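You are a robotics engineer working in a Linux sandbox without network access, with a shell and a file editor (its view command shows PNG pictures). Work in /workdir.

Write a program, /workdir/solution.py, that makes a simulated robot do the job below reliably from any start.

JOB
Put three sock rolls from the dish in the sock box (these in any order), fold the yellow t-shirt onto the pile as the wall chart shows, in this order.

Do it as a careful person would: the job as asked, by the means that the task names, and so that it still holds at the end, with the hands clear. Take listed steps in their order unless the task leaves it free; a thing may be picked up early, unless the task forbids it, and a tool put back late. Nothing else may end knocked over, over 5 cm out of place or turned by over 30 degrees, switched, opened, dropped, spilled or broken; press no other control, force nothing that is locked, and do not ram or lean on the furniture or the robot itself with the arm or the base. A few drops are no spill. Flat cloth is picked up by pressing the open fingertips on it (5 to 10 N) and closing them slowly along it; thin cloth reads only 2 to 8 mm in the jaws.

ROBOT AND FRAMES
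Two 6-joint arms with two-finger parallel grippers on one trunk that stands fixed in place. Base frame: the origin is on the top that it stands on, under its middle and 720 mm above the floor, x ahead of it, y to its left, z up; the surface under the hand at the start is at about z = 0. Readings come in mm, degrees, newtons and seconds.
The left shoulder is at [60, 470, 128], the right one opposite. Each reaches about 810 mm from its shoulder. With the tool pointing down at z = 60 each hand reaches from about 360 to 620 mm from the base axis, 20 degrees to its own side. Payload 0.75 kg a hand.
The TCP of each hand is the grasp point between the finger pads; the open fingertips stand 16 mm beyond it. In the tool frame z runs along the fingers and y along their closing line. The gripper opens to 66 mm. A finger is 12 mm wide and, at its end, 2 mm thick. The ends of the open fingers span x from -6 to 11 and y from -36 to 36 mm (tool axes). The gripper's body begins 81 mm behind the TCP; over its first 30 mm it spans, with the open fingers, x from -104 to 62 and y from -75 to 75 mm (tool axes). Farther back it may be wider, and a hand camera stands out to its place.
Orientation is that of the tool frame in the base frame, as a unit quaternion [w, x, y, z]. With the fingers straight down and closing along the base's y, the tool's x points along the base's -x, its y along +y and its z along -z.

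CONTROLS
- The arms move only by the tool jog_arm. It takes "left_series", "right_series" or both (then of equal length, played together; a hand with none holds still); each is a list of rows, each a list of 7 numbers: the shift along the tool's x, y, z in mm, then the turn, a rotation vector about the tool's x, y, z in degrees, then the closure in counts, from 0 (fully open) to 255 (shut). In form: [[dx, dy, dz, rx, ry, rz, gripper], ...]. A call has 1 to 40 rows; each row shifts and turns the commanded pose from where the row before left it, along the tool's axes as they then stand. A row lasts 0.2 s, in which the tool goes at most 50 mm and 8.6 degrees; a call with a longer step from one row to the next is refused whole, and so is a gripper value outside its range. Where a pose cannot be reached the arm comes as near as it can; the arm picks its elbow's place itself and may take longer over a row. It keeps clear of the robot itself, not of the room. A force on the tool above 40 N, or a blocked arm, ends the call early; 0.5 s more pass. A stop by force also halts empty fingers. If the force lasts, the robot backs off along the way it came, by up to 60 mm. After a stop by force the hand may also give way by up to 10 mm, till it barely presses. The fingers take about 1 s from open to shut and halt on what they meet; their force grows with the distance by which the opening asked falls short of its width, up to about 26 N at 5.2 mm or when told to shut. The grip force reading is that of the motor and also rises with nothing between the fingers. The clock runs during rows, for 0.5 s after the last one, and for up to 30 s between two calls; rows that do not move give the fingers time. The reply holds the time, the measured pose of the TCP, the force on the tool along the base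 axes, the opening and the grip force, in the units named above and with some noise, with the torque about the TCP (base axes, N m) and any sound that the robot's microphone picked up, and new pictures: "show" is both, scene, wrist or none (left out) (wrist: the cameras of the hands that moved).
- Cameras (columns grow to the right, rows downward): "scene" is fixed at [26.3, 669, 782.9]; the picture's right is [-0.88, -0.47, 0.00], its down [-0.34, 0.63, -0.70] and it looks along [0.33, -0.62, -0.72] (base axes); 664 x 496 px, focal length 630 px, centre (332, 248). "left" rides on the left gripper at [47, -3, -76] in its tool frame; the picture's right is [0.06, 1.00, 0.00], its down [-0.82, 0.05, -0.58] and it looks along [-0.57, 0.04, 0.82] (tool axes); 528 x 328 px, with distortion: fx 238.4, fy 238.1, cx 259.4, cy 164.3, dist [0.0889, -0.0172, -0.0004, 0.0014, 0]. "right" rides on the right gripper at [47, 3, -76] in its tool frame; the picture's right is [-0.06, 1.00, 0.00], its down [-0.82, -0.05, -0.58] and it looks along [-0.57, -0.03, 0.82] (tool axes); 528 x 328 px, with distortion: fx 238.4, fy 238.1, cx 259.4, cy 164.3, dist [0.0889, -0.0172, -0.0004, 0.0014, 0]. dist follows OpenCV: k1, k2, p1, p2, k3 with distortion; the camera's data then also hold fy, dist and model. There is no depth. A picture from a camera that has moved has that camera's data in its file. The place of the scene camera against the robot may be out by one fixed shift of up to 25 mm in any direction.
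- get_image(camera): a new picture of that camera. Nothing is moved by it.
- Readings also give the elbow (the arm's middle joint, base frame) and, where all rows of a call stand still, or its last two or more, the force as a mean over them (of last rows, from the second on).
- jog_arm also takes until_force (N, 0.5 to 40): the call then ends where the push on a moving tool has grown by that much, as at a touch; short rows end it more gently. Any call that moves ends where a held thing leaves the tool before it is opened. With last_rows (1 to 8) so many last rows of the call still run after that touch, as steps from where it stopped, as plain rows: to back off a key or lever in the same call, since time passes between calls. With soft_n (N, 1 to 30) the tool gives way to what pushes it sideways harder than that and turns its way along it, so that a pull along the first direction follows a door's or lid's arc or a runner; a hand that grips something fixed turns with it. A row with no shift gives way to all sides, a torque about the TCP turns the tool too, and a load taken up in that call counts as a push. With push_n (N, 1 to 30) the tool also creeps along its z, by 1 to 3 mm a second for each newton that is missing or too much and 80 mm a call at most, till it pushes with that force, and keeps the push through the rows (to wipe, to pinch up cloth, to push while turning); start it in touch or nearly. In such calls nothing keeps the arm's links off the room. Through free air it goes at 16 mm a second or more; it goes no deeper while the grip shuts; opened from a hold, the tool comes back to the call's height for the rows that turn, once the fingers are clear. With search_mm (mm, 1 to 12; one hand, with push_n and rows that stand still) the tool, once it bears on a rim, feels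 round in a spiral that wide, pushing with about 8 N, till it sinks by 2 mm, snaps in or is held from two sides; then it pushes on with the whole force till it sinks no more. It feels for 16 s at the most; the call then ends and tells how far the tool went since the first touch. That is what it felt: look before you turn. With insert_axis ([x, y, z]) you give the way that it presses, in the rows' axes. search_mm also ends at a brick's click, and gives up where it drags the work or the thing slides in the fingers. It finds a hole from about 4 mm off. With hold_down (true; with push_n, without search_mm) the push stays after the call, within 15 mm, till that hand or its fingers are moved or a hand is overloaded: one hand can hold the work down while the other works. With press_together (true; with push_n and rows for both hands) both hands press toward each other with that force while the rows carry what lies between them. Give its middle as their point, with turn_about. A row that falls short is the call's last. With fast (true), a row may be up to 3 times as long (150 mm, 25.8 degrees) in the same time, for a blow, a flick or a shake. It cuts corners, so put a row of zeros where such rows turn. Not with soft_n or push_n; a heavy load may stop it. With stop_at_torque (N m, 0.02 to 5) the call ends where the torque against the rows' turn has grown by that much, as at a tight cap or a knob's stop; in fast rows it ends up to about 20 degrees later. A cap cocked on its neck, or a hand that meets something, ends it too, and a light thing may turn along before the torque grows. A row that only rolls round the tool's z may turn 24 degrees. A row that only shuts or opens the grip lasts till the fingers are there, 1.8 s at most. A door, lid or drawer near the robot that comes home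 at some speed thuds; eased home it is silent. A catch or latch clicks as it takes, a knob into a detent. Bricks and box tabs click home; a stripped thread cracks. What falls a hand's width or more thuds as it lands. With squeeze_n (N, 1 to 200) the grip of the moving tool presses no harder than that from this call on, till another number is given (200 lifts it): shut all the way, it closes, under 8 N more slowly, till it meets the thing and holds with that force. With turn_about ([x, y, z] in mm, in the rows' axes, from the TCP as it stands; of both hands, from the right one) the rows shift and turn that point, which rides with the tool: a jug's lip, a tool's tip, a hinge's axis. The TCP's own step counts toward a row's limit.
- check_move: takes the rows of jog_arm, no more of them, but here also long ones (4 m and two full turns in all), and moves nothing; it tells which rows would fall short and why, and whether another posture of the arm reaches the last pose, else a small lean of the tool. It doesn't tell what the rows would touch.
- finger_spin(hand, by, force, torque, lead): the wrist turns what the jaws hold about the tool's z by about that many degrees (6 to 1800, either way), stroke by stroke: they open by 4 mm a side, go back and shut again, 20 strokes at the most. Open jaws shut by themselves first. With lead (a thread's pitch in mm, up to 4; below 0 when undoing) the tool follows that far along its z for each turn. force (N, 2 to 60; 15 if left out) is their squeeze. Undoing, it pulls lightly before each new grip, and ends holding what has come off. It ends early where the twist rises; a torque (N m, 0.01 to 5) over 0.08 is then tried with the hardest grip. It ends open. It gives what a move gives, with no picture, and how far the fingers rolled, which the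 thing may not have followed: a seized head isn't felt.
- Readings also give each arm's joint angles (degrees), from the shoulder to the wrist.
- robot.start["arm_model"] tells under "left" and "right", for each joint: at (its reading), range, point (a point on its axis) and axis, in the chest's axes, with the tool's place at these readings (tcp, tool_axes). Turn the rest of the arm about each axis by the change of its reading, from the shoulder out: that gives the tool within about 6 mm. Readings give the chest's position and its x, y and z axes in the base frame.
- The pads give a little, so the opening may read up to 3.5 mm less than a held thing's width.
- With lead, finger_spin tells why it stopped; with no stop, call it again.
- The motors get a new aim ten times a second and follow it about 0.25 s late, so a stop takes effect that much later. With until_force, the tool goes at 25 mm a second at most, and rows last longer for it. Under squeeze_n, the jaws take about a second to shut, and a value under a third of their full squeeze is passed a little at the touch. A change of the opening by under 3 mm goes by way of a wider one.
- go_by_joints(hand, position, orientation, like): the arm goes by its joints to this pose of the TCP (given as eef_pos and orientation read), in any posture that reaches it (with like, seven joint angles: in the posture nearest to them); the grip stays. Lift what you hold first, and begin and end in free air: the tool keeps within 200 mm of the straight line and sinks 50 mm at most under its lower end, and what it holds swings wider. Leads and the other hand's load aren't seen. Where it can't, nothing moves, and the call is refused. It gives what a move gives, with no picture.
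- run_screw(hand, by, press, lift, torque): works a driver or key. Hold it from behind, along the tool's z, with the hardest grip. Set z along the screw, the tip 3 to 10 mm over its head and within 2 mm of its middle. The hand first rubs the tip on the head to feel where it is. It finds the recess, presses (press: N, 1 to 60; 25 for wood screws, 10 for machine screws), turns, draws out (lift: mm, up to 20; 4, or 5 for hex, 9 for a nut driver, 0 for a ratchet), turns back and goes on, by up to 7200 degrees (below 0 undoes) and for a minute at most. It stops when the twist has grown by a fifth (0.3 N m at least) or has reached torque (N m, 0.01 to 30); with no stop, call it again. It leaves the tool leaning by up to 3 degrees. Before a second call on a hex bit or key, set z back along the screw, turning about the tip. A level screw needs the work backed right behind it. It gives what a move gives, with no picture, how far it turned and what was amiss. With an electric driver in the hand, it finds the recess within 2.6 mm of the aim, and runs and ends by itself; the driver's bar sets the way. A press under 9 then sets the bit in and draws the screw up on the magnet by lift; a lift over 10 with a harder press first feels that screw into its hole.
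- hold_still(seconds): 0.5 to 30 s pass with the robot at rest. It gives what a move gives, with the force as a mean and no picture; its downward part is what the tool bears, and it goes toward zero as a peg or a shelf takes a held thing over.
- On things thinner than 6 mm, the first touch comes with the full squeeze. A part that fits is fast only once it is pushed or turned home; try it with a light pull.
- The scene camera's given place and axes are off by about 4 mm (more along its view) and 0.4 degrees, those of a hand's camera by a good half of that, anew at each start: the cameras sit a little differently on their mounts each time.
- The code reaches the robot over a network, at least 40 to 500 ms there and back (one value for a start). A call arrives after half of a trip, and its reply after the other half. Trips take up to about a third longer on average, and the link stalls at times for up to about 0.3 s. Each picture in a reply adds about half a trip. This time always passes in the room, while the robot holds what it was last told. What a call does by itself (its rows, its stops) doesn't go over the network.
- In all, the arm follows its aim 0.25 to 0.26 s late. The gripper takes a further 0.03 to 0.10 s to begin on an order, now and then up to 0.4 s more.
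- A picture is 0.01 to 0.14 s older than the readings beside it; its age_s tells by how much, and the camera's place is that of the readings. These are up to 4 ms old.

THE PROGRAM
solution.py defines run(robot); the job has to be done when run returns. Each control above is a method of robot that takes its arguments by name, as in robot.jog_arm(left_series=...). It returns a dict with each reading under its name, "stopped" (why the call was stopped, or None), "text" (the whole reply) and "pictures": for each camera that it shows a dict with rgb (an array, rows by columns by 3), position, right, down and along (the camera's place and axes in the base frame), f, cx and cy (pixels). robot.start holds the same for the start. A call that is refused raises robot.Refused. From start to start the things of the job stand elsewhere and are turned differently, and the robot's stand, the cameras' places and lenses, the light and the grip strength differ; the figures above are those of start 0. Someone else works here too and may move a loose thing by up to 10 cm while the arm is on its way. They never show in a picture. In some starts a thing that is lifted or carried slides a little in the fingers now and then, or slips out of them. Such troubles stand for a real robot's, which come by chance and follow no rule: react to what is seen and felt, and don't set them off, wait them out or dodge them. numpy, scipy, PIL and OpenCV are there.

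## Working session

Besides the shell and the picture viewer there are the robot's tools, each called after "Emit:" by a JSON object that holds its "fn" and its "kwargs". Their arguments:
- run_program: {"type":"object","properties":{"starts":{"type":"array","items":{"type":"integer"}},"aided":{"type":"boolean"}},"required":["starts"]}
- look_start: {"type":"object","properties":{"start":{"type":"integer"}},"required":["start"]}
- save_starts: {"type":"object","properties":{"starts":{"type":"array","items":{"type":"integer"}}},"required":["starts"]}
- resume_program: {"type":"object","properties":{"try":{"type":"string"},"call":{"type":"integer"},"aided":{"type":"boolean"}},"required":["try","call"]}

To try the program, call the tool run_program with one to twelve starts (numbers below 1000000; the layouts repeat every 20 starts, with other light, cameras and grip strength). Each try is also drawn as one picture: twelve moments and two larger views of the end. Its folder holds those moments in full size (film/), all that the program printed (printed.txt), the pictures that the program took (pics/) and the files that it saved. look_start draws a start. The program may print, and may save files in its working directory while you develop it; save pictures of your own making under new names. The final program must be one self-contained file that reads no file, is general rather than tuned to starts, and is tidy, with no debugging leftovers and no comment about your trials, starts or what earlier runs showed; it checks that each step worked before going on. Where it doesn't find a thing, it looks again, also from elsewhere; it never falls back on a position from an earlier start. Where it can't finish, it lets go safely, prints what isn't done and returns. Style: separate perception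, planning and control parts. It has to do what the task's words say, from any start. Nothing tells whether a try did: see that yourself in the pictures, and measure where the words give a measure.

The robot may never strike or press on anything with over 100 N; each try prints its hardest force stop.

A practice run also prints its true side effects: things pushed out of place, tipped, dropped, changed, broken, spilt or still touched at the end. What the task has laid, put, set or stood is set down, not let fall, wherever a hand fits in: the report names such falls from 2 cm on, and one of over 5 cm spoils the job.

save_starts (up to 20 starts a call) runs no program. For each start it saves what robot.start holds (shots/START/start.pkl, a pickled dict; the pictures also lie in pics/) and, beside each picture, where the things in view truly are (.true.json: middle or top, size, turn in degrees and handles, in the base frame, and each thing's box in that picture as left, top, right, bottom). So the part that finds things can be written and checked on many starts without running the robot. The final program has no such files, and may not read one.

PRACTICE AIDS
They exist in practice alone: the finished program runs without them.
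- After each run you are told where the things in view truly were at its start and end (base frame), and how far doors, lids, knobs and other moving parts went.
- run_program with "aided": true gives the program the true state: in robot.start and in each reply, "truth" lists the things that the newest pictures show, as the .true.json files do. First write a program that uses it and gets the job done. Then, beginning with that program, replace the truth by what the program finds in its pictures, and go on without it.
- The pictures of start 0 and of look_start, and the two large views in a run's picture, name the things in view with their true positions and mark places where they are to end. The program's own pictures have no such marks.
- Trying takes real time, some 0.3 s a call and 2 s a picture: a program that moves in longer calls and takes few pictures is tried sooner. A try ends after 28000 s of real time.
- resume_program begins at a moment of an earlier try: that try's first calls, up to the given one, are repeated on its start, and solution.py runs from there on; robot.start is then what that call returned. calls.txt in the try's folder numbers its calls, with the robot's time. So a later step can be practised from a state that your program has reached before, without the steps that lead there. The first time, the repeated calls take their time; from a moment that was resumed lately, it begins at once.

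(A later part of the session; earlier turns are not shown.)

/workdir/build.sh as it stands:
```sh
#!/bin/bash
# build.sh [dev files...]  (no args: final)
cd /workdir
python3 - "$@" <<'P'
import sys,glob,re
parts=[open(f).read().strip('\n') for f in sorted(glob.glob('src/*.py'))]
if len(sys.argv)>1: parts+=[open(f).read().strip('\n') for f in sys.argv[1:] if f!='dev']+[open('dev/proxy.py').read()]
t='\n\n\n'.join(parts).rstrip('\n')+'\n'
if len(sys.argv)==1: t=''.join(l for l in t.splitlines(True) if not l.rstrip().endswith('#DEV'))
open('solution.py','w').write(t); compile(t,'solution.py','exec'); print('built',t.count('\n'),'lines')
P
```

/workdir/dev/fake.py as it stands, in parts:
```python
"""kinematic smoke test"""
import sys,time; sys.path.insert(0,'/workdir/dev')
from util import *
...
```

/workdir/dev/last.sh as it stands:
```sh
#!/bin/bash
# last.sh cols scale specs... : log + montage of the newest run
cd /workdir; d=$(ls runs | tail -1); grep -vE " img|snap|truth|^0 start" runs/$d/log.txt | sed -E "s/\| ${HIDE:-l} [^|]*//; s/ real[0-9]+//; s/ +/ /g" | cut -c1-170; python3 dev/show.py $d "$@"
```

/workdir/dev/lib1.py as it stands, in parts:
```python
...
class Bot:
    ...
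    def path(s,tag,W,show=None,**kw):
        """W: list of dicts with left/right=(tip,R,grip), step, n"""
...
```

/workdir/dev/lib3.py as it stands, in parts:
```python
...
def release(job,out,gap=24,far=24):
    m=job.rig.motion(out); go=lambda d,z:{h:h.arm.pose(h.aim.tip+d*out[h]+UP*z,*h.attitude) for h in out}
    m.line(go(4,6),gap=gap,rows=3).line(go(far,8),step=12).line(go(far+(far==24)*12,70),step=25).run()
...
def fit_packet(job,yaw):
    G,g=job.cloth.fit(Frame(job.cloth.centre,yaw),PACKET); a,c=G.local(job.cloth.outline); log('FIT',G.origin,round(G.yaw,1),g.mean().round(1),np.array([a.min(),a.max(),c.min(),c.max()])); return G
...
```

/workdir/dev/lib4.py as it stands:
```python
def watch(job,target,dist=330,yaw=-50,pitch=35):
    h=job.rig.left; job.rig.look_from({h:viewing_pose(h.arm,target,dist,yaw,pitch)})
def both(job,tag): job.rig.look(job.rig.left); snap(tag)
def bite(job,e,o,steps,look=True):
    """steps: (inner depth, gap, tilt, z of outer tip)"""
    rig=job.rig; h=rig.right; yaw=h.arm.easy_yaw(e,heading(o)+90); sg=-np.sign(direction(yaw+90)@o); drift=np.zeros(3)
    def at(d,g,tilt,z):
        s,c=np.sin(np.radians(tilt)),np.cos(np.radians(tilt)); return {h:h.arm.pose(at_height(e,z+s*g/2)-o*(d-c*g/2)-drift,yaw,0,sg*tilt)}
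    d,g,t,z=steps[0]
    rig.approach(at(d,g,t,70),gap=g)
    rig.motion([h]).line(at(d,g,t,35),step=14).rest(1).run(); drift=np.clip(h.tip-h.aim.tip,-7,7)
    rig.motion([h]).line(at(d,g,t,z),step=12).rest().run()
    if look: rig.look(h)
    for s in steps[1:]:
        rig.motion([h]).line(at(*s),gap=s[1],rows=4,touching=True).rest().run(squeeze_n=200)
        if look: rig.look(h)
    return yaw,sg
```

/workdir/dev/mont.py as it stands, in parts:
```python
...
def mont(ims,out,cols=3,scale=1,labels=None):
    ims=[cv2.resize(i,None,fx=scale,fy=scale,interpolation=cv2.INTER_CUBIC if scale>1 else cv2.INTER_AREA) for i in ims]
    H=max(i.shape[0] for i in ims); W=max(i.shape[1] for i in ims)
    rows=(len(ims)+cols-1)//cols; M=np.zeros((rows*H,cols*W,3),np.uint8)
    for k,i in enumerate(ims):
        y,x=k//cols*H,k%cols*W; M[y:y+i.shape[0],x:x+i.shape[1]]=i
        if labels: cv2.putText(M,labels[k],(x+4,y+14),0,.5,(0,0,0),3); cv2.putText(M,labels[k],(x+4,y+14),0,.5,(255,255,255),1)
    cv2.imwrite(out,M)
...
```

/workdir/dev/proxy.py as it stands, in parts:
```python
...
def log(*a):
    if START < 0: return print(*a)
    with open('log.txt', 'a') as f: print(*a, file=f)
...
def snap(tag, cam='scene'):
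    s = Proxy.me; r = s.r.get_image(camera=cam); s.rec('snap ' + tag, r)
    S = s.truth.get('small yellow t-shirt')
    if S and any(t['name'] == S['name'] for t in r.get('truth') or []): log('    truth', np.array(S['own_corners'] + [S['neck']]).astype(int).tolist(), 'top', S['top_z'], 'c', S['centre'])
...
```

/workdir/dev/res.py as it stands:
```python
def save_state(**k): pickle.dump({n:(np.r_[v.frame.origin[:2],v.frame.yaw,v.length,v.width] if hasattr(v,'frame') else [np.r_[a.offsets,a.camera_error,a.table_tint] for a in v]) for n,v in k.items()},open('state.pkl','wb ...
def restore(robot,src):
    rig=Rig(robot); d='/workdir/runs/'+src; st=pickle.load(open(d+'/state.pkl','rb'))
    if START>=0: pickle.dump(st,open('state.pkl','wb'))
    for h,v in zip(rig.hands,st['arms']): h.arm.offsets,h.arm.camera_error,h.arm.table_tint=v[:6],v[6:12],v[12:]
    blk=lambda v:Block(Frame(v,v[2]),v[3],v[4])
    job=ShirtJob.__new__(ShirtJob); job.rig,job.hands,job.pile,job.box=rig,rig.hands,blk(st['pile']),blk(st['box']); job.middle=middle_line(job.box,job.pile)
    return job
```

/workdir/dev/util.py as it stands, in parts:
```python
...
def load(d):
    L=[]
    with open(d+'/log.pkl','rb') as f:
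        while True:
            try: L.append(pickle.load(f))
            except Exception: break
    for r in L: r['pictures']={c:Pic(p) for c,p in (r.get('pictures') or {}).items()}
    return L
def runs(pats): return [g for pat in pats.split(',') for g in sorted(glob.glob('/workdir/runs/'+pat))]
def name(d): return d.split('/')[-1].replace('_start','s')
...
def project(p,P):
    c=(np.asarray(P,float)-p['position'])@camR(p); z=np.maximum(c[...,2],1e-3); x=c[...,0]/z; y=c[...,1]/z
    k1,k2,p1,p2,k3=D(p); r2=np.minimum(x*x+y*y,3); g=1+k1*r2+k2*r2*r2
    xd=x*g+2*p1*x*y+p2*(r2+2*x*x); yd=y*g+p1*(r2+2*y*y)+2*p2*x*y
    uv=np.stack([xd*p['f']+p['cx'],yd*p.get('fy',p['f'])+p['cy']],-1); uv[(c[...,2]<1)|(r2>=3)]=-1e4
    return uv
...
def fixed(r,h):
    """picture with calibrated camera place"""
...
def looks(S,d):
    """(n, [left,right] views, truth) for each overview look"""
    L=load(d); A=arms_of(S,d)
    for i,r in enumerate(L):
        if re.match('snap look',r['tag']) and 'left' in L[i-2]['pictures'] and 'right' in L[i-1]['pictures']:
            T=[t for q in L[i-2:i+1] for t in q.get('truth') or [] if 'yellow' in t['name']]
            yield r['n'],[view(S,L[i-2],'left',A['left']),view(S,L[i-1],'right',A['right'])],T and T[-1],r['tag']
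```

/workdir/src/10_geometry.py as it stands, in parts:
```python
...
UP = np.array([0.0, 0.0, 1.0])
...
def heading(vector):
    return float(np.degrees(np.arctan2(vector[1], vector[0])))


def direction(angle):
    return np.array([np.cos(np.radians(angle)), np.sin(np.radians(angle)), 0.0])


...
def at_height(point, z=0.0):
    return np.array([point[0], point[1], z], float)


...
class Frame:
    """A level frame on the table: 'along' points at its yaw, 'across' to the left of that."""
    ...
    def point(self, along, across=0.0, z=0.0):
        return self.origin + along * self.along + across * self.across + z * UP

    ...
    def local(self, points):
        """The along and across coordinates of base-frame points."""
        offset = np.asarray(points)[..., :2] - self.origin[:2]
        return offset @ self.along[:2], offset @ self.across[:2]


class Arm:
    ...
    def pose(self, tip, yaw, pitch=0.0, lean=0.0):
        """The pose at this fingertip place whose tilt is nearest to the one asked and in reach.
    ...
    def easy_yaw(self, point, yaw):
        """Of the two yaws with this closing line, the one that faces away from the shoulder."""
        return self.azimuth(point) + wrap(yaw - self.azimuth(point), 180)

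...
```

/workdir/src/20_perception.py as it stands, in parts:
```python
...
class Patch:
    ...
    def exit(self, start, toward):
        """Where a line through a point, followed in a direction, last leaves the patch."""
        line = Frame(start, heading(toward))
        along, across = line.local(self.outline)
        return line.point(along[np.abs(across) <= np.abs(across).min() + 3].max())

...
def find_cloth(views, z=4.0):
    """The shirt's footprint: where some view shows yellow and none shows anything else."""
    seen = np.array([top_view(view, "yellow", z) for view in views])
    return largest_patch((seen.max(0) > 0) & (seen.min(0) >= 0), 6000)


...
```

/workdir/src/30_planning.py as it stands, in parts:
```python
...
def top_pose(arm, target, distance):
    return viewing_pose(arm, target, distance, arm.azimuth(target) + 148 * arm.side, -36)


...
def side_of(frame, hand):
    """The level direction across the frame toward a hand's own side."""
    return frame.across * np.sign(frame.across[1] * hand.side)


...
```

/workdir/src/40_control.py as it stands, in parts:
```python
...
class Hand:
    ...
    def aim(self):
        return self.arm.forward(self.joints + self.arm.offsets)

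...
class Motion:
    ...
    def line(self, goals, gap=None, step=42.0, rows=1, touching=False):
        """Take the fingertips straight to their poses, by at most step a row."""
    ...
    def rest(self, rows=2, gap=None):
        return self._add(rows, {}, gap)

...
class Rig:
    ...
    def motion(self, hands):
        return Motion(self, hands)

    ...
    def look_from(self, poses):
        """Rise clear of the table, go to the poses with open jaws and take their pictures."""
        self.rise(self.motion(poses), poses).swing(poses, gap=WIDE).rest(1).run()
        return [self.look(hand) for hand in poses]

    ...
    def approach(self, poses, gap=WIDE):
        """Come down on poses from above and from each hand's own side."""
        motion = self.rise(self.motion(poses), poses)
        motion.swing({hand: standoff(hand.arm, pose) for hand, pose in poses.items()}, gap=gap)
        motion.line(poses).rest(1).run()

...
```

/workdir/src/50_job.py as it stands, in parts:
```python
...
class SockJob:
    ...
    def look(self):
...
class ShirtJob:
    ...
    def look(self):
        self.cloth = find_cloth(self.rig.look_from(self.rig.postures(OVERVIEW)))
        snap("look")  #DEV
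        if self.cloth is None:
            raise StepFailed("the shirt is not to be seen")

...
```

View /workdir/tmp/m.png

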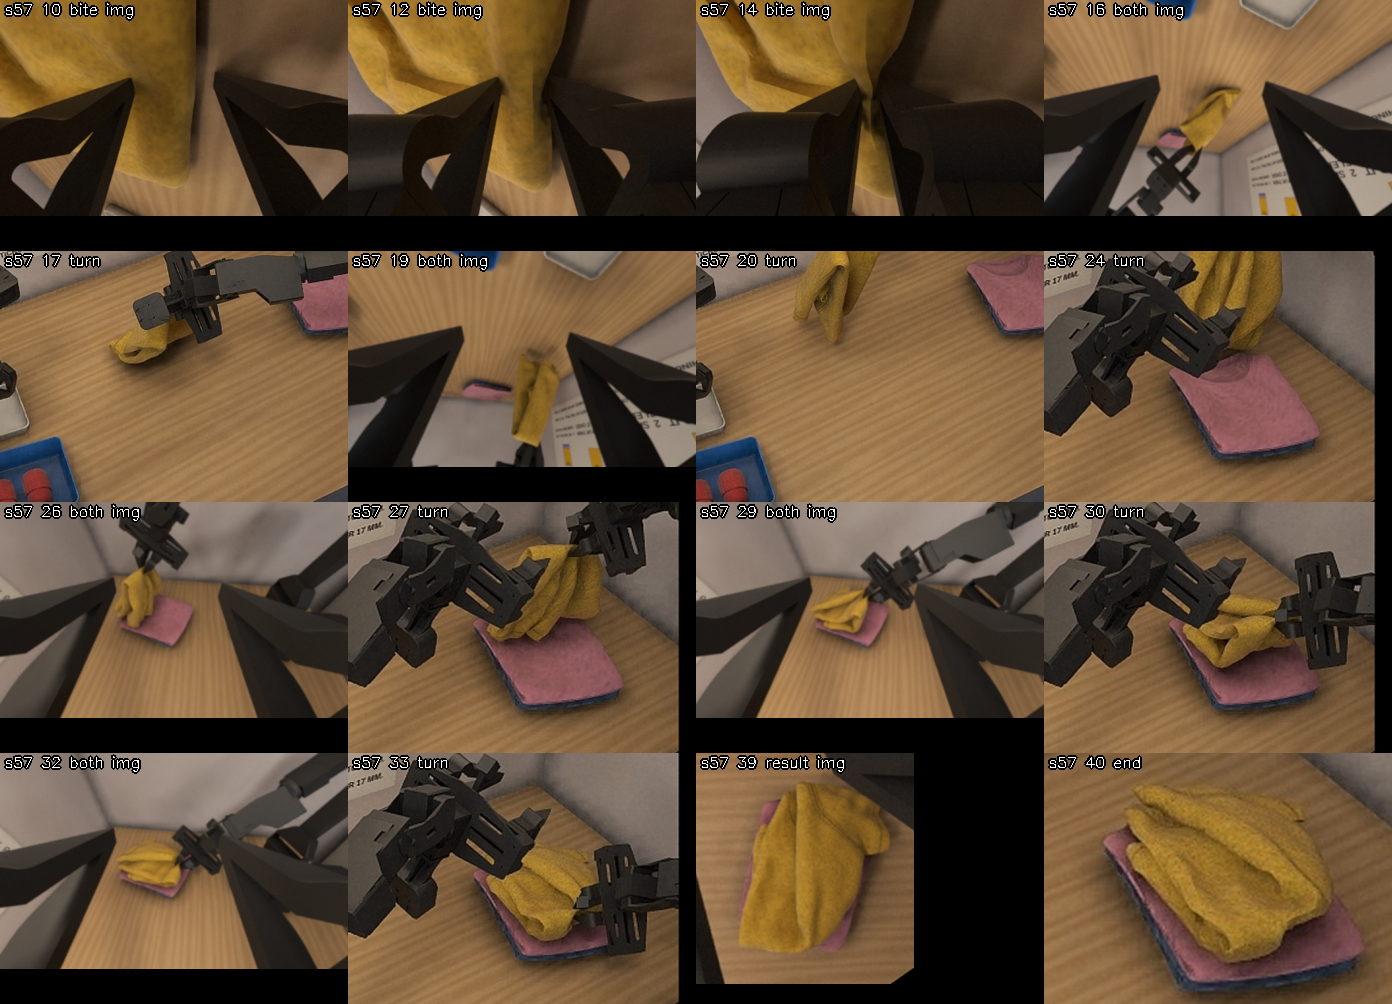

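```bash
cd /workdir && cat >> dev/lib4.py <<'E'
def bite2(job,E,steps,pitch=0,yaws=None,look=True):
    """E: hand->(edge,outward); steps: (inner depth, gap, tilt, z of outer tip)"""
    rig=job.rig; drift={h:np.zeros(3) for h in E}; yaws=yaws or {h:h.arm.easy_yaw(e,heading(o)+90) for h,(e,o) in E.items()}; sg={h:-np.sign(direction(yaws[h]+90)@o) for h,(e,o) in E.items()}
    def at(d,g,tilt,z):
        s,c=np.sin(np.radians(tilt)),np.cos(np.radians(tilt)); return {h:h.arm.pose(at_height(e,z+s*g/2)-o*(d-c*g/2)-drift[h],yaws[h],pitch,sg[h]*tilt) for h,(e,o) in E.items()}
    d,g,t,z=steps[0]
    rig.approach(at(d,g,t,70),gap=g)
    rig.motion(E).line(at(d,g,t,35),step=14).rest(1).run(); drift={h:np.clip(h.tip-h.aim.tip,-7,7) for h in E}
    rig.motion(E).line(at(d,g,t,z),step=12).rest().run()
    if look: [rig.look(h) for h in E]
    for s in steps[1:]:
        rig.motion(E).line(at(*s),gap=s[1],rows=4,touching=True).rest().run(squeeze_n=200); log('att',[np.array(h.attitude).round() for h in E])
    if look: [rig.look(h) for h in E]
    return yaws,sg
E
cat > dev/x4.py <<'E'
def run(robot):
    job=restore(robot,'012_start57'); rig=job.rig; H=job.hands
    job.look(); G=fit_packet(job,0); out={h:side_of(G,h) for h in H}; U=68
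    E={h:(job.cloth.exit(G.origin+U*out[h],-G.along),-G.along) for h in H}; D=26; R=214-D; e=(E[H[0]][0]+E[H[1]][0])/2; f=e+214*G.along
    yaws,sg=bite2(job,E,[(D,46,18,-2),(D,24,28,-2),(D,0,30,3)],pitch=25,yaws={h:heading(-out[h]) for h in H})
    def go(v,z,lean): return {h:h.arm.pose(f+G.along*v+UP*z+out[h]*(U+3),yaws[h],30,sg[h]*lean) for h in H}
    m=rig.motion(H)
    for v,z,l in[(-R,25,30),(-R+20,100,25),(-R+40,170,10),(-R+40,R+25,0)]: m.line(go(v,z,l),step=30)
    m.run(); snap('turn'); m=rig.motion(H)
    for v,z,l in[(-R+110,R-10,-10),(-R+180,125,-20)]: m.line(go(v,z,l),step=30)
    m.run(); snap('turn'); m=rig.motion(H)
    for v,z,l in[(25,60,-25),(35,28,-25)]: m.line(go(v,z,l),step=30)
    m.run(); snap('turn')
    release(job,{h:G.along for h in H},30,26); job.look(); G=fit_packet(job,180)
    rig.look_from({rig.right:top_pose(rig.right.arm,G.point(0,0,30),400)})
E
./build.sh dev/res.py dev/lib3.py dev/lib4.py dev/x4.py
```

```text
built 1353 lines
```

Emit:
{"fn": "resume_program", "kwargs": {"try": "012_start57", "call": 162, "aided": true}}

```text
start 57: the program ran to its end; ended at 315 s after 14 calls; force stops 0; side effects: small tee is still touched; picture: runs/015_start57/film.png
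truly, at the start (base frame, mm): sock roll middle [446.0, 257.0, 22.0], turned -89.0 degrees; sock box top [273.0, 311.0, 4.0], turned -99.0 degrees; sock roll middle [453.0, 329.0, 22.0], turned -96.0 degrees; sock roll middle [461.0, 400.0, 22.0], turned -103.0 degrees; small yellow t-shirt middle [282.0, -69.0, 32.0], its own corners (two of the hem, then the upper outer ends) [[361.0, -65.0, 1.0], [289.0, -73.0, 1.0], [233.0, 29.0, 1.0], [337.0, -146.0, 1.0]], the middle of its top edge [198.0, -47.0, 5.0], 20% lying open; folded pink t-shirt middle [410.0, -452.0, 31.0], turned -105.0 degrees; folded blue t-shirt middle [417.0, -463.0, 10.0], turned -108.0 degrees; sock box middle [273.0, 311.0, 28.0], turned -99.0 degrees; dish middle [453.0, 329.0, 8.0], turned -96.0 degrees
truly, at the end (base frame, mm): sock roll middle [262.0, 259.0, 22.0], turned -99.0 degrees; sock box top [273.0, 311.0, 4.0], turned -99.0 degrees; sock roll middle [269.0, 315.0, 22.0], turned -99.0 degrees; sock roll middle [279.0, 366.0, 22.0], turned -99.0 degrees; small yellow t-shirt middle [437.0, -40.0, 25.0], its own corners (two of the hem, then the upper outer ends) [[536.0, -110.0, 13.0], [535.0, -14.0, 4.0], [431.0, -5.0, 20.0], [440.0, -65.0, 22.0]], the middle of its top edge [542.0, -35.0, 2.0], 23% lying open; folded pink t-shirt middle [410.0, -452.0, 31.0], turned -105.0 degrees; sock box middle [273.0, 311.0, 28.0], turned -99.0 degrees; folded blue t-shirt middle [417.0, -463.0, 10.0], turned -108.0 degrees; dish middle [452.0, 329.0, 8.0], turned -96.0 degrees
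<run_path>.StepFailed: the hold has slipped
```

```bash
cd /workdir; HIDE=x dev/last.sh 4 .66 'right:bite2 img' 'left:bite2 img' 'crop:snap (turn|look)' 'topr: img:-1:'
```

```text
1 look r2 t296.6 | l [204 226 621] e[-3 0 1] F[ -1 2 -10] w66.1 | r [ 203 -228 623] e[-4 -2 3] F[ -4 1 -11] w66.1
FIT [449.7 -66.5 0. ] 0.5 7.5 [-109.2 104.8 -90.2 91.3]
5 bite2.approach r34 t304.6 | l [346 4 78] e[-1 4 1] F[-4 7 0] w46.5 | r [ 347 -134 81] e[-1 1 3] F[-2 -3 1] w46.2
6 bite2 r4 t306.1 | l [346 1 47] e[0 1 5] F[ 1 -2 4] w46.5 | r [ 345 -134 45] e[-3 2 3] F[1 1 3] w46.2
7 bite2 r6 t307.9 | l [347 0 14] e[ 1 0 14] F[-3 4 14] w46.5 | r [ 349 -136 10] e[-2 1 8] F[ -8 -11 13] w46.5
10 bite2 r6 t310.6 | l [357 1 12] e[ 0 1 14] F[-9 16 11] w24.1 | r [ 368 -137 9] e[6 0 9] F[ 0 -12 6] w24.4
att [array([-90., 22., 26.]), array([ 90., 17., -28.])]
11 bite2 r6 t312.4 | l [370 6 12] e[ 3 5 14] F[-12 29 11] w7.3 | r [ 377 -143 6] e[ 5 -7 6] F[ -3 -22 7] w7.3
att [array([-90., 19., 28.]), array([ 90., 17., -30.])]
14 r10 t314.5 stopped in row 6 (right hand): the held thing left the tool; the comma | l [381 7 73] e[ -28 3 -140] F[ 2 -1 2] w6.7 | r [ 382 -139 75] e[ -28 -1 -138] F[0 
Traceback (most recent call last):
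 File "solution.py", line 1352, in run
 try: _run(Proxy(robot))
 ~~~~^^^^^^^^^^^^^^
 File "solution.py", line 1294, in run
 File "solution.py", line 800, in run
 raise StepFailed(stop if blocked else "the hold has slipped")
<run_path>.StepFailed: the hold has slipped

6
```

View /workdir/tmp/m.png

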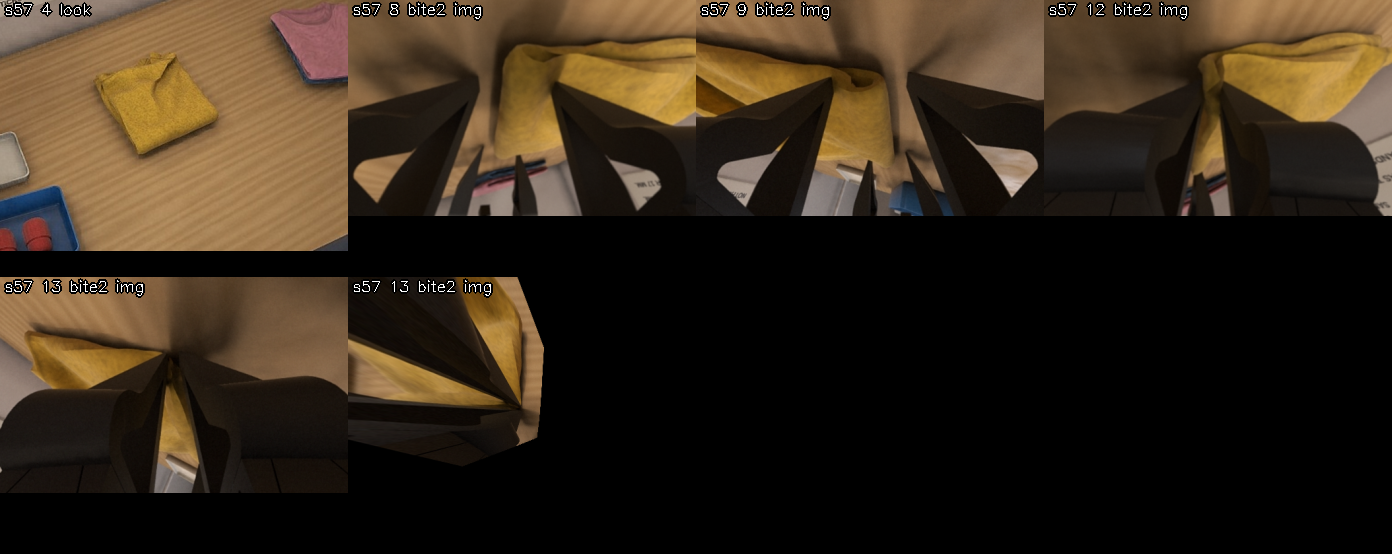

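```bash
cd /workdir && sed -i 's/\[(D,46,18,-2),(D,24,28,-2),(D,0,30,3)\],pitch=25/[(D,46,14,0),(D,0,14,2)],pitch=32/; s/U=68/U=64/; s/(U+3)/(U+1)/; s/(-R,25,30),(-R+20,100,25)/(-R,25,14),(-R+20,100,20)/; s/(35,28,-25)/(35,28,-18)/' dev/x4.py && ./build.sh dev/res.py dev/lib3.py dev/lib4.py dev/x4.py
```

```text
built 1353 lines
```

Emit:
{"fn": "resume_program", "kwargs": {"try": "012_start57", "call": 162, "aided": true}}

```text
start 57: the program ran to its end; ended at 329 s after 25 calls; force stops 0; side effects: none; picture: runs/016_start57/film.png
truly, at the start (base frame, mm): sock roll middle [446.0, 257.0, 22.0], turned -89.0 degrees; sock box top [273.0, 311.0, 4.0], turned -99.0 degrees; sock roll middle [453.0, 329.0, 22.0], turned -96.0 degrees; sock roll middle [461.0, 400.0, 22.0], turned -103.0 degrees; small yellow t-shirt middle [282.0, -69.0, 32.0], its own corners (two of the hem, then the upper outer ends) [[361.0, -65.0, 1.0], [289.0, -73.0, 1.0], [233.0, 29.0, 1.0], [337.0, -146.0, 1.0]], the middle of its top edge [198.0, -47.0, 5.0], 20% lying open; folded pink t-shirt middle [410.0, -452.0, 31.0], turned -105.0 degrees; folded blue t-shirt middle [417.0, -463.0, 10.0], turned -108.0 degrees; sock box middle [273.0, 311.0, 28.0], turned -99.0 degrees; dish middle [453.0, 329.0, 8.0], turned -96.0 degrees
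truly, at the end (base frame, mm): sock roll middle [262.0, 259.0, 22.0], turned -99.0 degrees; sock box top [273.0, 311.0, 4.0], turned -99.0 degrees; sock roll middle [269.0, 315.0, 22.0], turned -99.0 degrees; sock roll middle [279.0, 366.0, 22.0], turned -99.0 degrees; small yellow t-shirt middle [548.0, -50.0, 20.0], its own corners (two of the hem, then the upper outer ends) [[492.0, -136.0, 12.0], [473.0, -15.0, 5.0], [543.0, -9.0, 23.0], [521.0, -76.0, 7.0]], the middle of its top edge [418.0, -38.0, 2.0], 26% lying open
```

```bash
cd /workdir; HIDE=x dev/last.sh 4 .66 'right:bite2 img:-1:' 'left:bite2 img:-1:' 'crop:snap (turn|look):1:' 'topr: img:-1:'
```

```text
1 look r2 t296.6 | l [204 226 621] e[-3 0 1] F[ -1 2 -10] w66.1 | r [ 203 -228 623] e[-4 -2 3] F[ -4 1 -11] w66.1
FIT [449.7 -66.5 0. ] 0.5 7.5 [-109.2 104.8 -90.2 91.3]
5 bite2.approach r32 t304.3 | l [341 2 78] e[-3 5 2] F[-4 7 0] w46.5 | r [ 346 -131 79] e[-2 0 3] F[-2 -3 1] w45.9
6 bite2 r4 t305.7 | l [343 -1 46] e[-1 3 6] F[ 1 -2 4] w46.5 | r [ 346 -130 44] e[-2 1 4] F[2 1 3] w45.9
7 bite2 r6 t307.5 | l [345 -6 13] e[ 1 0 13] F[-2 5 13] w46.5 | r [ 348 -132 8] e[-2 1 7] F[-4 -6 9] w46.2
10 bite2 r6 t309.7 | l [363 -10 12] e[-4 -4 16] F[-6 5 10] w7.0 | r [ 370 -130 6] e[-2 2 7] F[-6 -3 8] w7.6
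att [array([-90., 32., 14.]), array([ 90., 32., -12.])]
13 r10 t312.8 | l [402 0 215] e[-6 2 2] F[-7 7 -5] w6.2 | r [ 408 -132 214] e[-1 0 1] F[-5 -2 -4] w7.3
15 r6 t314.8 | l [542 2 130] e[-6 2 5] F[-11 5 -2] w6.2 | r [ 546 -128 130] e[-2 2 5] F[-12 -3 -3] w7.3
17 r5 t316.6 | l [588 1 35] e[-3 2 7] F[-12 6 2] w6.2 | r [ 592 -125 38] e[ 0 6 10] F[2 2 2] w7.3
19 release r9 t319.3 | l [613 1 102] e[-4 1 4] F[-2 -1 -3] w30.5 | r [ 616 -129 100] e[-1 1 2] F[-1 0 -4] w30.2
20 look r26 t325.1 | l [200 229 624] e[-7 4 4] F[ 0 0 -7] w64.1 | r [ 202 -229 626] e[-4 -4 5] F[ 0 2 -1] w65.8
FIT [531.4 -65.4 0. ] -176.0 11.9 [-125.9 121.3 -93.7 95.7]
24 r14 t329.2 | l [199 229 625] e[-8 4 4] F[ 1 0 -3] w64.1 | r [506 -16 332] e[-4 -1 3] F[-6 -9 -6] w65.8
7
```

View /workdir/tmp/m.png

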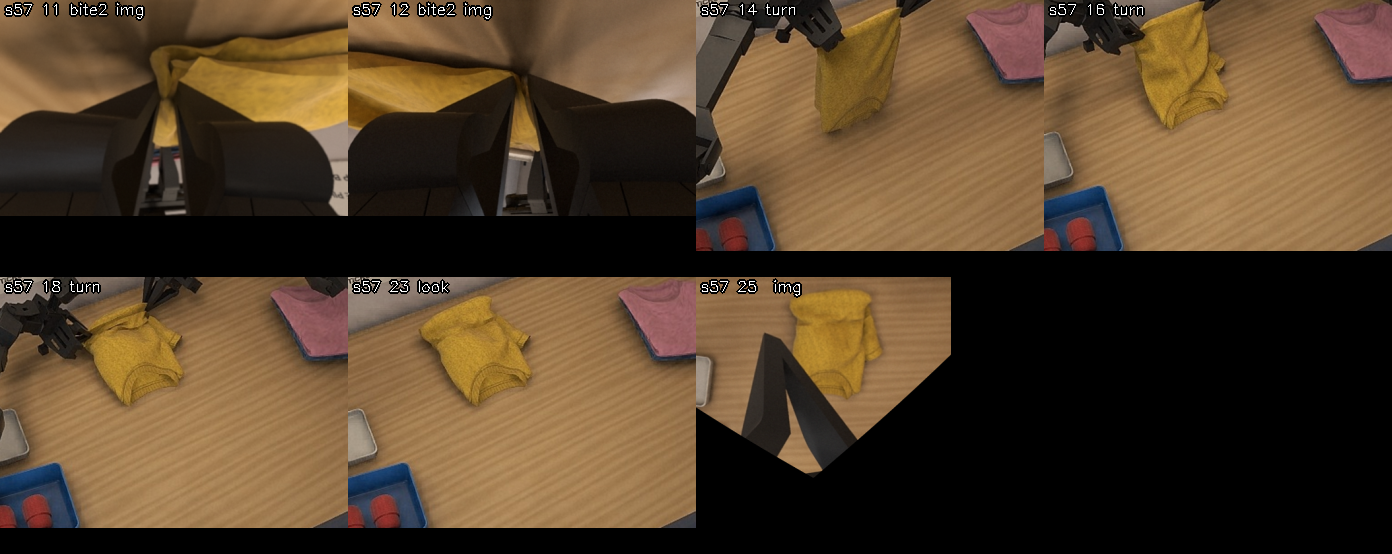

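```bash
cd /workdir && cat > tmp/strips.py <<'E'
import sys; sys.path.insert(0,'/workdir/dev')
from util import *; import solution as S
for d in runs(sys.argv[1]):
    t=open(d+'/log.txt').read(); m=re.findall(r'FACEDOWN True (\S+) (\S+) (\S+)',t)
    if not m or 'STRIP' not in t: continue
    F=S.Frame([float(x) for x in m[-1][:2]],float(m[-1][2])); n=int(re.findall(r'(\d+) snap look',t[:t.index('STRIP')])[-1]); out=[]
    for k,V,T,tag in looks(S,d):
        if k<n: continue
        if k==n:
            a,c=F.local(S.find_cloth(V).outline); c=c*np.sign(F.along[0]); print(name(d),'AB'[int(F.along[0]<0)],[round(float(x)) for x in re.findall(r'sleeve (\S+)',t)],[(int(c[abs(a-v)<6].min()),int(c[abs(a-v)<6].max())) for v in(15,100,200,300,380)],end=' ')
        out.append(T and (T['top_z'],T['centre'][2]))
    print(out)
print(T)
E
python3 tmp/strips.py '010*,012*'; python3 -c "
import json;[print(t) for t in json.load(open('shots/2/pics/000_scene.true.json'))['things'] if 'folded' in t['name']]"; head -22 dev/x2.py | cut -c1-250; tail -9 dev/x2.py | cut -c1-250
```

```text
012s52 B [221, 212] [(-73, 90), (-88, 91), (-92, 85), (-89, 82), (-85, 70)] [(54.0, 10.0), (49.0, 17.0), (65.0, 19.0)]
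012s53 A [200, 175] [(-93, 88), (-90, 91), (-90, 87), (-85, 78), (-90, 73)] [(40.0, 9.0), (42.0, 15.0), (36.0, 14.0), (55.0, 11.0)]
012s54 A [186, 172] [(-106, 75), (-99, 82), (-89, 84), (-77, 80), (-66, 77)] [(41.0, 9.0)]
012s55 A [203, 176] [(-93, 86), (-90, 87), (-84, 79), (-76, 74), (-79, 73)] [(51.0, 10.0), (55.0, 17.0), (43.0, 14.0)]
012s56 B [233, 207] [(-83, 90), (-84, 93), (-83, 96), (-80, 85), (-78, 75)] [(37.0, 9.0), (46.0, 15.0), (50.0, 18.0)]
012s57 A [172, 183] [(-97, 84), (-89, 86), (-79, 86), (-69, 78), (-66, 78)] [(51.0, 9.0), (49.0, 15.0), (54.0, 14.0)]
012s59 A [195, 175] [(-90, 81), (-86, 85), (-79, 86), (-75, 82), (-72, 81)] [(55.0, 9.0), (60.0, 16.0), (46.0, 14.0), (52.0, 16.0)]
012s60 B [227, 208] [(-68, 87), (-76, 81), (-81, 84), (-75, 84), (-78, 79)] [(31.0, 8.0), (55.0, 15.0), (50.0, 18.0)]
012s61 B [214, 171] [(-81, 90), (-80, 87), (-85, 88), (-88, 79), (-82, 77)] [(54.0, 9.0), (51.0, 16.0), (46.0, 17.0)]
012s62 A [181, 177] [(-93, 72), (-85, 78), (-78, 79), (-70, 79), (-71, 76)] [(46.0, 9.0), (46.0, 16.0), (39.0, 14.0)]
{'name': 'small yellow t-shirt', 'centre': [284.0, -39.0, 14.0], 'corners': [[180.0, 62.0, 20.0], [196.0, -159.0, 10.0], [372.0, -132.0, 21.0], [379.0, 42.0, 29.0]], 'top_z': 39.0, 'own_corners': [[176.0, 28.0, 13.0], [199.0, -150.0, 13.0], [304.0, -73.0, 15.0], [259.0, 16.0, 15.0]], 'lies_open': 0.29, 'neck': [169.0, -20.0, 2.0]}
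{'name': 'folded pink t-shirt', 'centre': [282.0, -434.0, 31.0], 'size': [189.0, 229.0, 21.0], 'yaw': -93.0, 'tilt': 0, 'foot_top_z': [21.0, 42.0], 'box': [510, 163, 661, 266]}
{'name': 'folded blue t-shirt', 'centre': [287.0, -448.0, 10.0], 'size': [189.0, 229.0, 21.0], 'yaw': -97.0, 'tilt': 0, 'foot_top_z': [-2.0, 22.0], 'box': [512, 193, 658, 271]}
P=dict(hem=(26,36),flip=False,fs=88,fh=81,zs=38,zh=20,sc_hem=(20,36,-3,.5),sc_all=(20,60,0,.5),sc_drag=(20,60,0,.5))
def side_pose(arm,tip,inward,tilt,camera,roll=0.0):
    fingers=turn(*tilt*np.cross(inward,UP))@-UP
    x=np.cos(np.radians(roll))*camera-np.sin(np.radians(roll))*unit(UP+inward-((UP+inward)@fingers)*fingers)
    return arm.pose(tip,*attitude_of(Pose(tip,np.c_[x,np.cross(fingers,x),fingers])))
def edge_fold(job,plan,goal,z,stroke):
    rig=job.rig; (hand,pinch),=job.take(plan).items()
    start=hand.aim.tip; end=at_height(goal(start),z); yaw=hand.attitude[0]; inward=-pinch.outward
    m=rig.motion([hand])
    for p in arc(start,end,.8,6): m.line({hand:hand.arm.pose(p,yaw)},step=32)
    m.run(); snap('folded'); rig.look(hand)
    m=rig.motion([hand]).line({hand:hand.arm.pose(end+inward*stroke,yaw)},gap=50,rows=4)
    m.line({hand:hand.arm.pose(end+inward*(stroke+15)+UP*25,yaw)},step=15).line({hand:hand.arm.pose(end+UP*90,yaw)}).run()
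    job.cloth=refine_cloth(job.cloth,rig.look(hand))
def sides(job,S):
    c0=job.cloth
    for h in job.hands:
        o=side_of(S,h); tip=c0.extreme(unit(o+.25*S.along),S.point(320)+200*o,110); U=lambda p:(p-S.origin)@o; log('sleeve',U(tip),S.local(tip)[0])
        edge_fold(job,lambda c:{h:Pinch(c.extreme(unit(o+.25*S.along),tip,60)-6*S.along,o,26,36,0)},lambda s:s-o*2*(U(s)-P['fs']),P['zs'],12)
        edge_fold(job,lambda c:{h:Pinch(c.exit(hem_corner(c,S,o)+20*S.along-30*o,o),o,26,36,0)},lambda s:S.point(20)+o*(2*P['fh']-120),P['zh'],18)
        job.rig.motion([h]).line({h:h.arm.pose(S.point(120,0,200)+260*o,h.attitude[0])}).run()
    job.look()
    for left,z,tilt,cut in[(D,25,45,0),(w+90,40,45,1),(w+20,88,45,0),(w-40,95,45,1),(w-100,75,30,1),(0,56,15,1)]:
        Y=Frame(end,G.yaw+(1-left/D)*wrap(pile.yaw-G.yaw))
        m.line({h:side_pose(h.arm,at_height(end-d*left,z),Y.across,tilt,-Y.along)},step=22)
        if cut: m.run(); snap('drag'); rig.look(rig.left); m=rig.motion([h])
    release(job,{h:-pile.across},20); result(job)
def result(job):
    rig=job.rig; h=rig.right; pile=job.pile.frame
    v,=rig.look_from({h:top_pose(h.arm,pile.point(0,0,40),400)}); snap('end'); rig.look(rig.left)
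    b=find_block(v,'yellow',46,64); log('RESULT',b and (np.array([*pile.local(b.frame.origin),wrap(b.frame.yaw-pile.yaw,180),*b[1:]])))
```

```bash
cd /workdir && python3 dev/show.py '012_start5[24579],012_start6[012]' 4 .66 'crop:^(109|110|111|115|126|139|142|14[6-9]|152|166|176|187) snap look:-2:'
```

```text
16
```

View /workdir/tmp/m.png

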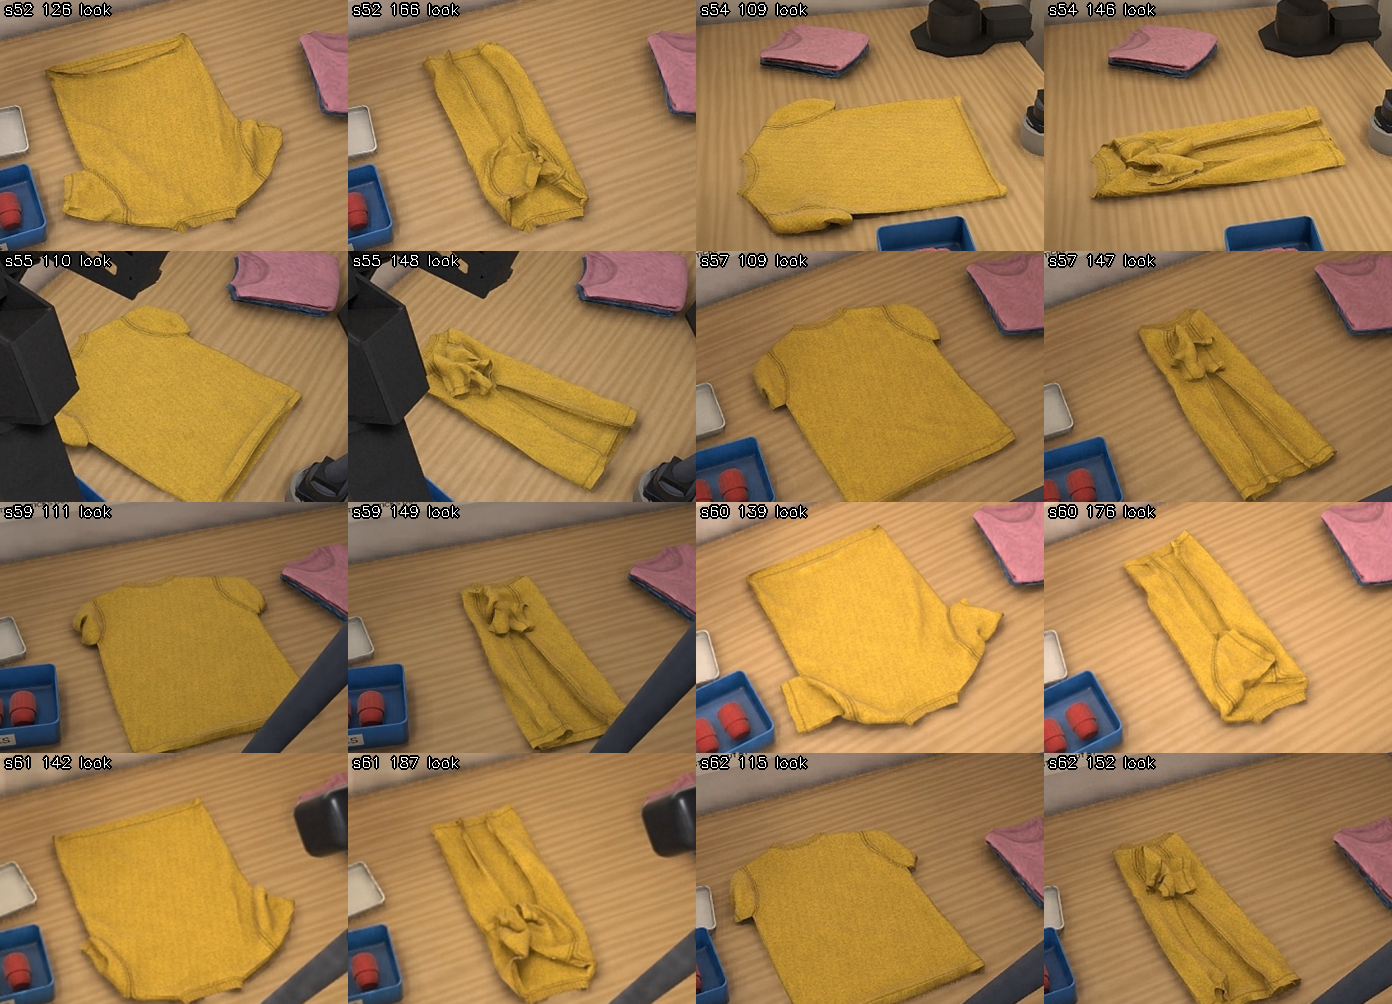

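```bash
cd /workdir && sed -n '/^199 /,/^221 /p' runs/012_start61/log.txt | grep -v img | sed -E 's/ real[0-9]+//; s/ +/ /g' | cut -c1-170; python3 - <<'E'
import sys; sys.path.insert(0,'dev')
from util import *; from mont import mont
L=load('runs/012_start61'); ims=[]
for n,c,C in[(204,'scene',[250,-20,20]),(213,'scene',[260,-20,110]),(215,'scene',[350,-20,20]),(220,'scene',[350,-20,20]),(222,'right',[350,-20,20]),(243,'right',[400,-440,50])]:
    r=[r for r in L if r['n']==n][0]; p=fixed(r,c); u,v=project(p,C); s=p['f']/np.linalg.norm(p['position']-C)*340/460
    ims.append(cv2.warpAffine(p['rgb'][...,::-1],np.array([[s,0,u-230*s],[0,s,v-200*s]]),(460,400),flags=cv2.INTER_CUBIC|cv2.WARP_INVERSE_MAP))
mont(ims,'tmp/m.png',3,1,['']*6)
E
```

```text
199 snap hem 
 truth [[166, 28, 57], [165, -61, 26], [275, 3, 8], [288, 32, 14], [139, -21, 2]] top 61.0 c [261.0, -18.0, 17.0]
200 end_over.release r9 t362.6 | l [147 43 113] e[ 1 2 -1] F[ 0 -1 -4] w30.3 | r [145 -85 109] e[-2 -1 -5] F[ 0 -1 -4] w30.3
201 hem_up.look r36 t370.4 | l [206 226 623] e[0 1 2] F[ -5 -1 -10] w66.0 | r [ 201 -222 620] e[-6 3 -1] F[ -3 0 -12] w66.0
204 snap look 
 truth [[153, 34, 19], [160, -64, 10], [275, 3, 8], [288, 33, 14], [139, -21, 2]] top 51.0 c [260.0, -18.0, 16.0]
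FIT [250.2 -22.5 0. ] -179.5 5.5 [-111.9 108.6 -89. 90.3]
205 scoop.approach r40 t379.6 | l [190 111 115] e[1 2 3] F[0 1 3] w39.8 | r [ 188 -148 109] e[-2 -1 -3] F[0 1 2] w39.8
206 scoop.approach r3 t380.7 | l [190 66 55] e[1 2 1] F[-2 5 0] w39.8 | r [ 188 -103 50] e[-2 -1 -4] F[-2 -5 0] w39.8
207 turn_over.scoop r4 t382.1 | l [191 60 25] e[2 2 1] F[0 0 2] w39.8 | r [189 -97 20] e[-1 -1 -3] F[1 2 4] w39.8
208 turn_over.scoop r4 t383.5 | l [190 51 10] e[3 1 3] F[-2 8 4] w39.8 | r [190 -90 9] e[-1 -2 -2] F[ -3 -10 7] w40.5
209 turn_over.scoop r8 t385.7 | l [190 48 8] e[ 3 -6 7] F[-1 -1 6] w7.5 | r [191 -86 7] e[0 7 2] F[0 2 5] w7.1
shift 126.2549466769442 166.4412238224694
212 turn_over.roll_over r20 t390.7 | l [206 57 179] e[ 2 -1 0] F[ 3 -6 -1] w4.8 | r [ 203 -102 174] e[-2 2 -4] F[4 5 0] w6.5
213 snap turn 
 truth [[205, 33, 213], [195, -76, 199], [170, 0, 90], [173, 34, 74], [167, -20, 203]] top 218.0 c [186.0, -18.0, 103.0]
214 turn_over.roll_over r11 t393.7 | l [396 57 27] e[ 0 -2 5] F[-4 2 1] w4.8 | r [ 393 -101 23] e[-4 1 1] F[-5 -2 2] w6.5
215 snap turn 
 truth [[433, 31, 17], [419, -79, 29], [311, 2, 27], [302, 35, 19], [429, -17, 45]] top 61.0 c [329.0, -15.0, 19.0]
216 roll_over.release r8 t396.0 | l [397 96 93] e[2 0 1] F[-1 0 -3] w24.5 | r [ 395 -139 90] e[-3 0 -2] F[-2 0 -4] w24.5
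217 turn_over.look r17 t400.0 | l [208 225 623] e[ 2 -1 3] F[ 0 1 -4] w66.0 | r [ 202 -225 619] e[-4 1 -1] F[ 0 0 -7] w66.0
220 snap look 
 truth [[436, 13, 2], [422, -78, 7], [311, 1, 27], [303, 35, 19], [436, -18, 2]] top 46.0 c [330.0, -17.0, 17.0]
FIT [355.1 -20.7 0. ] -1.6 7.9 [-110. 90.2 -94.3 94.6]
221 fold.drag r12 t403.5 | l [206 225 624] e[0 0 4] F[ 0 -1 -3] w66.0 | r [353 36 324] e[-3 1 -4] F[-2 -4 -3] w66.0
```

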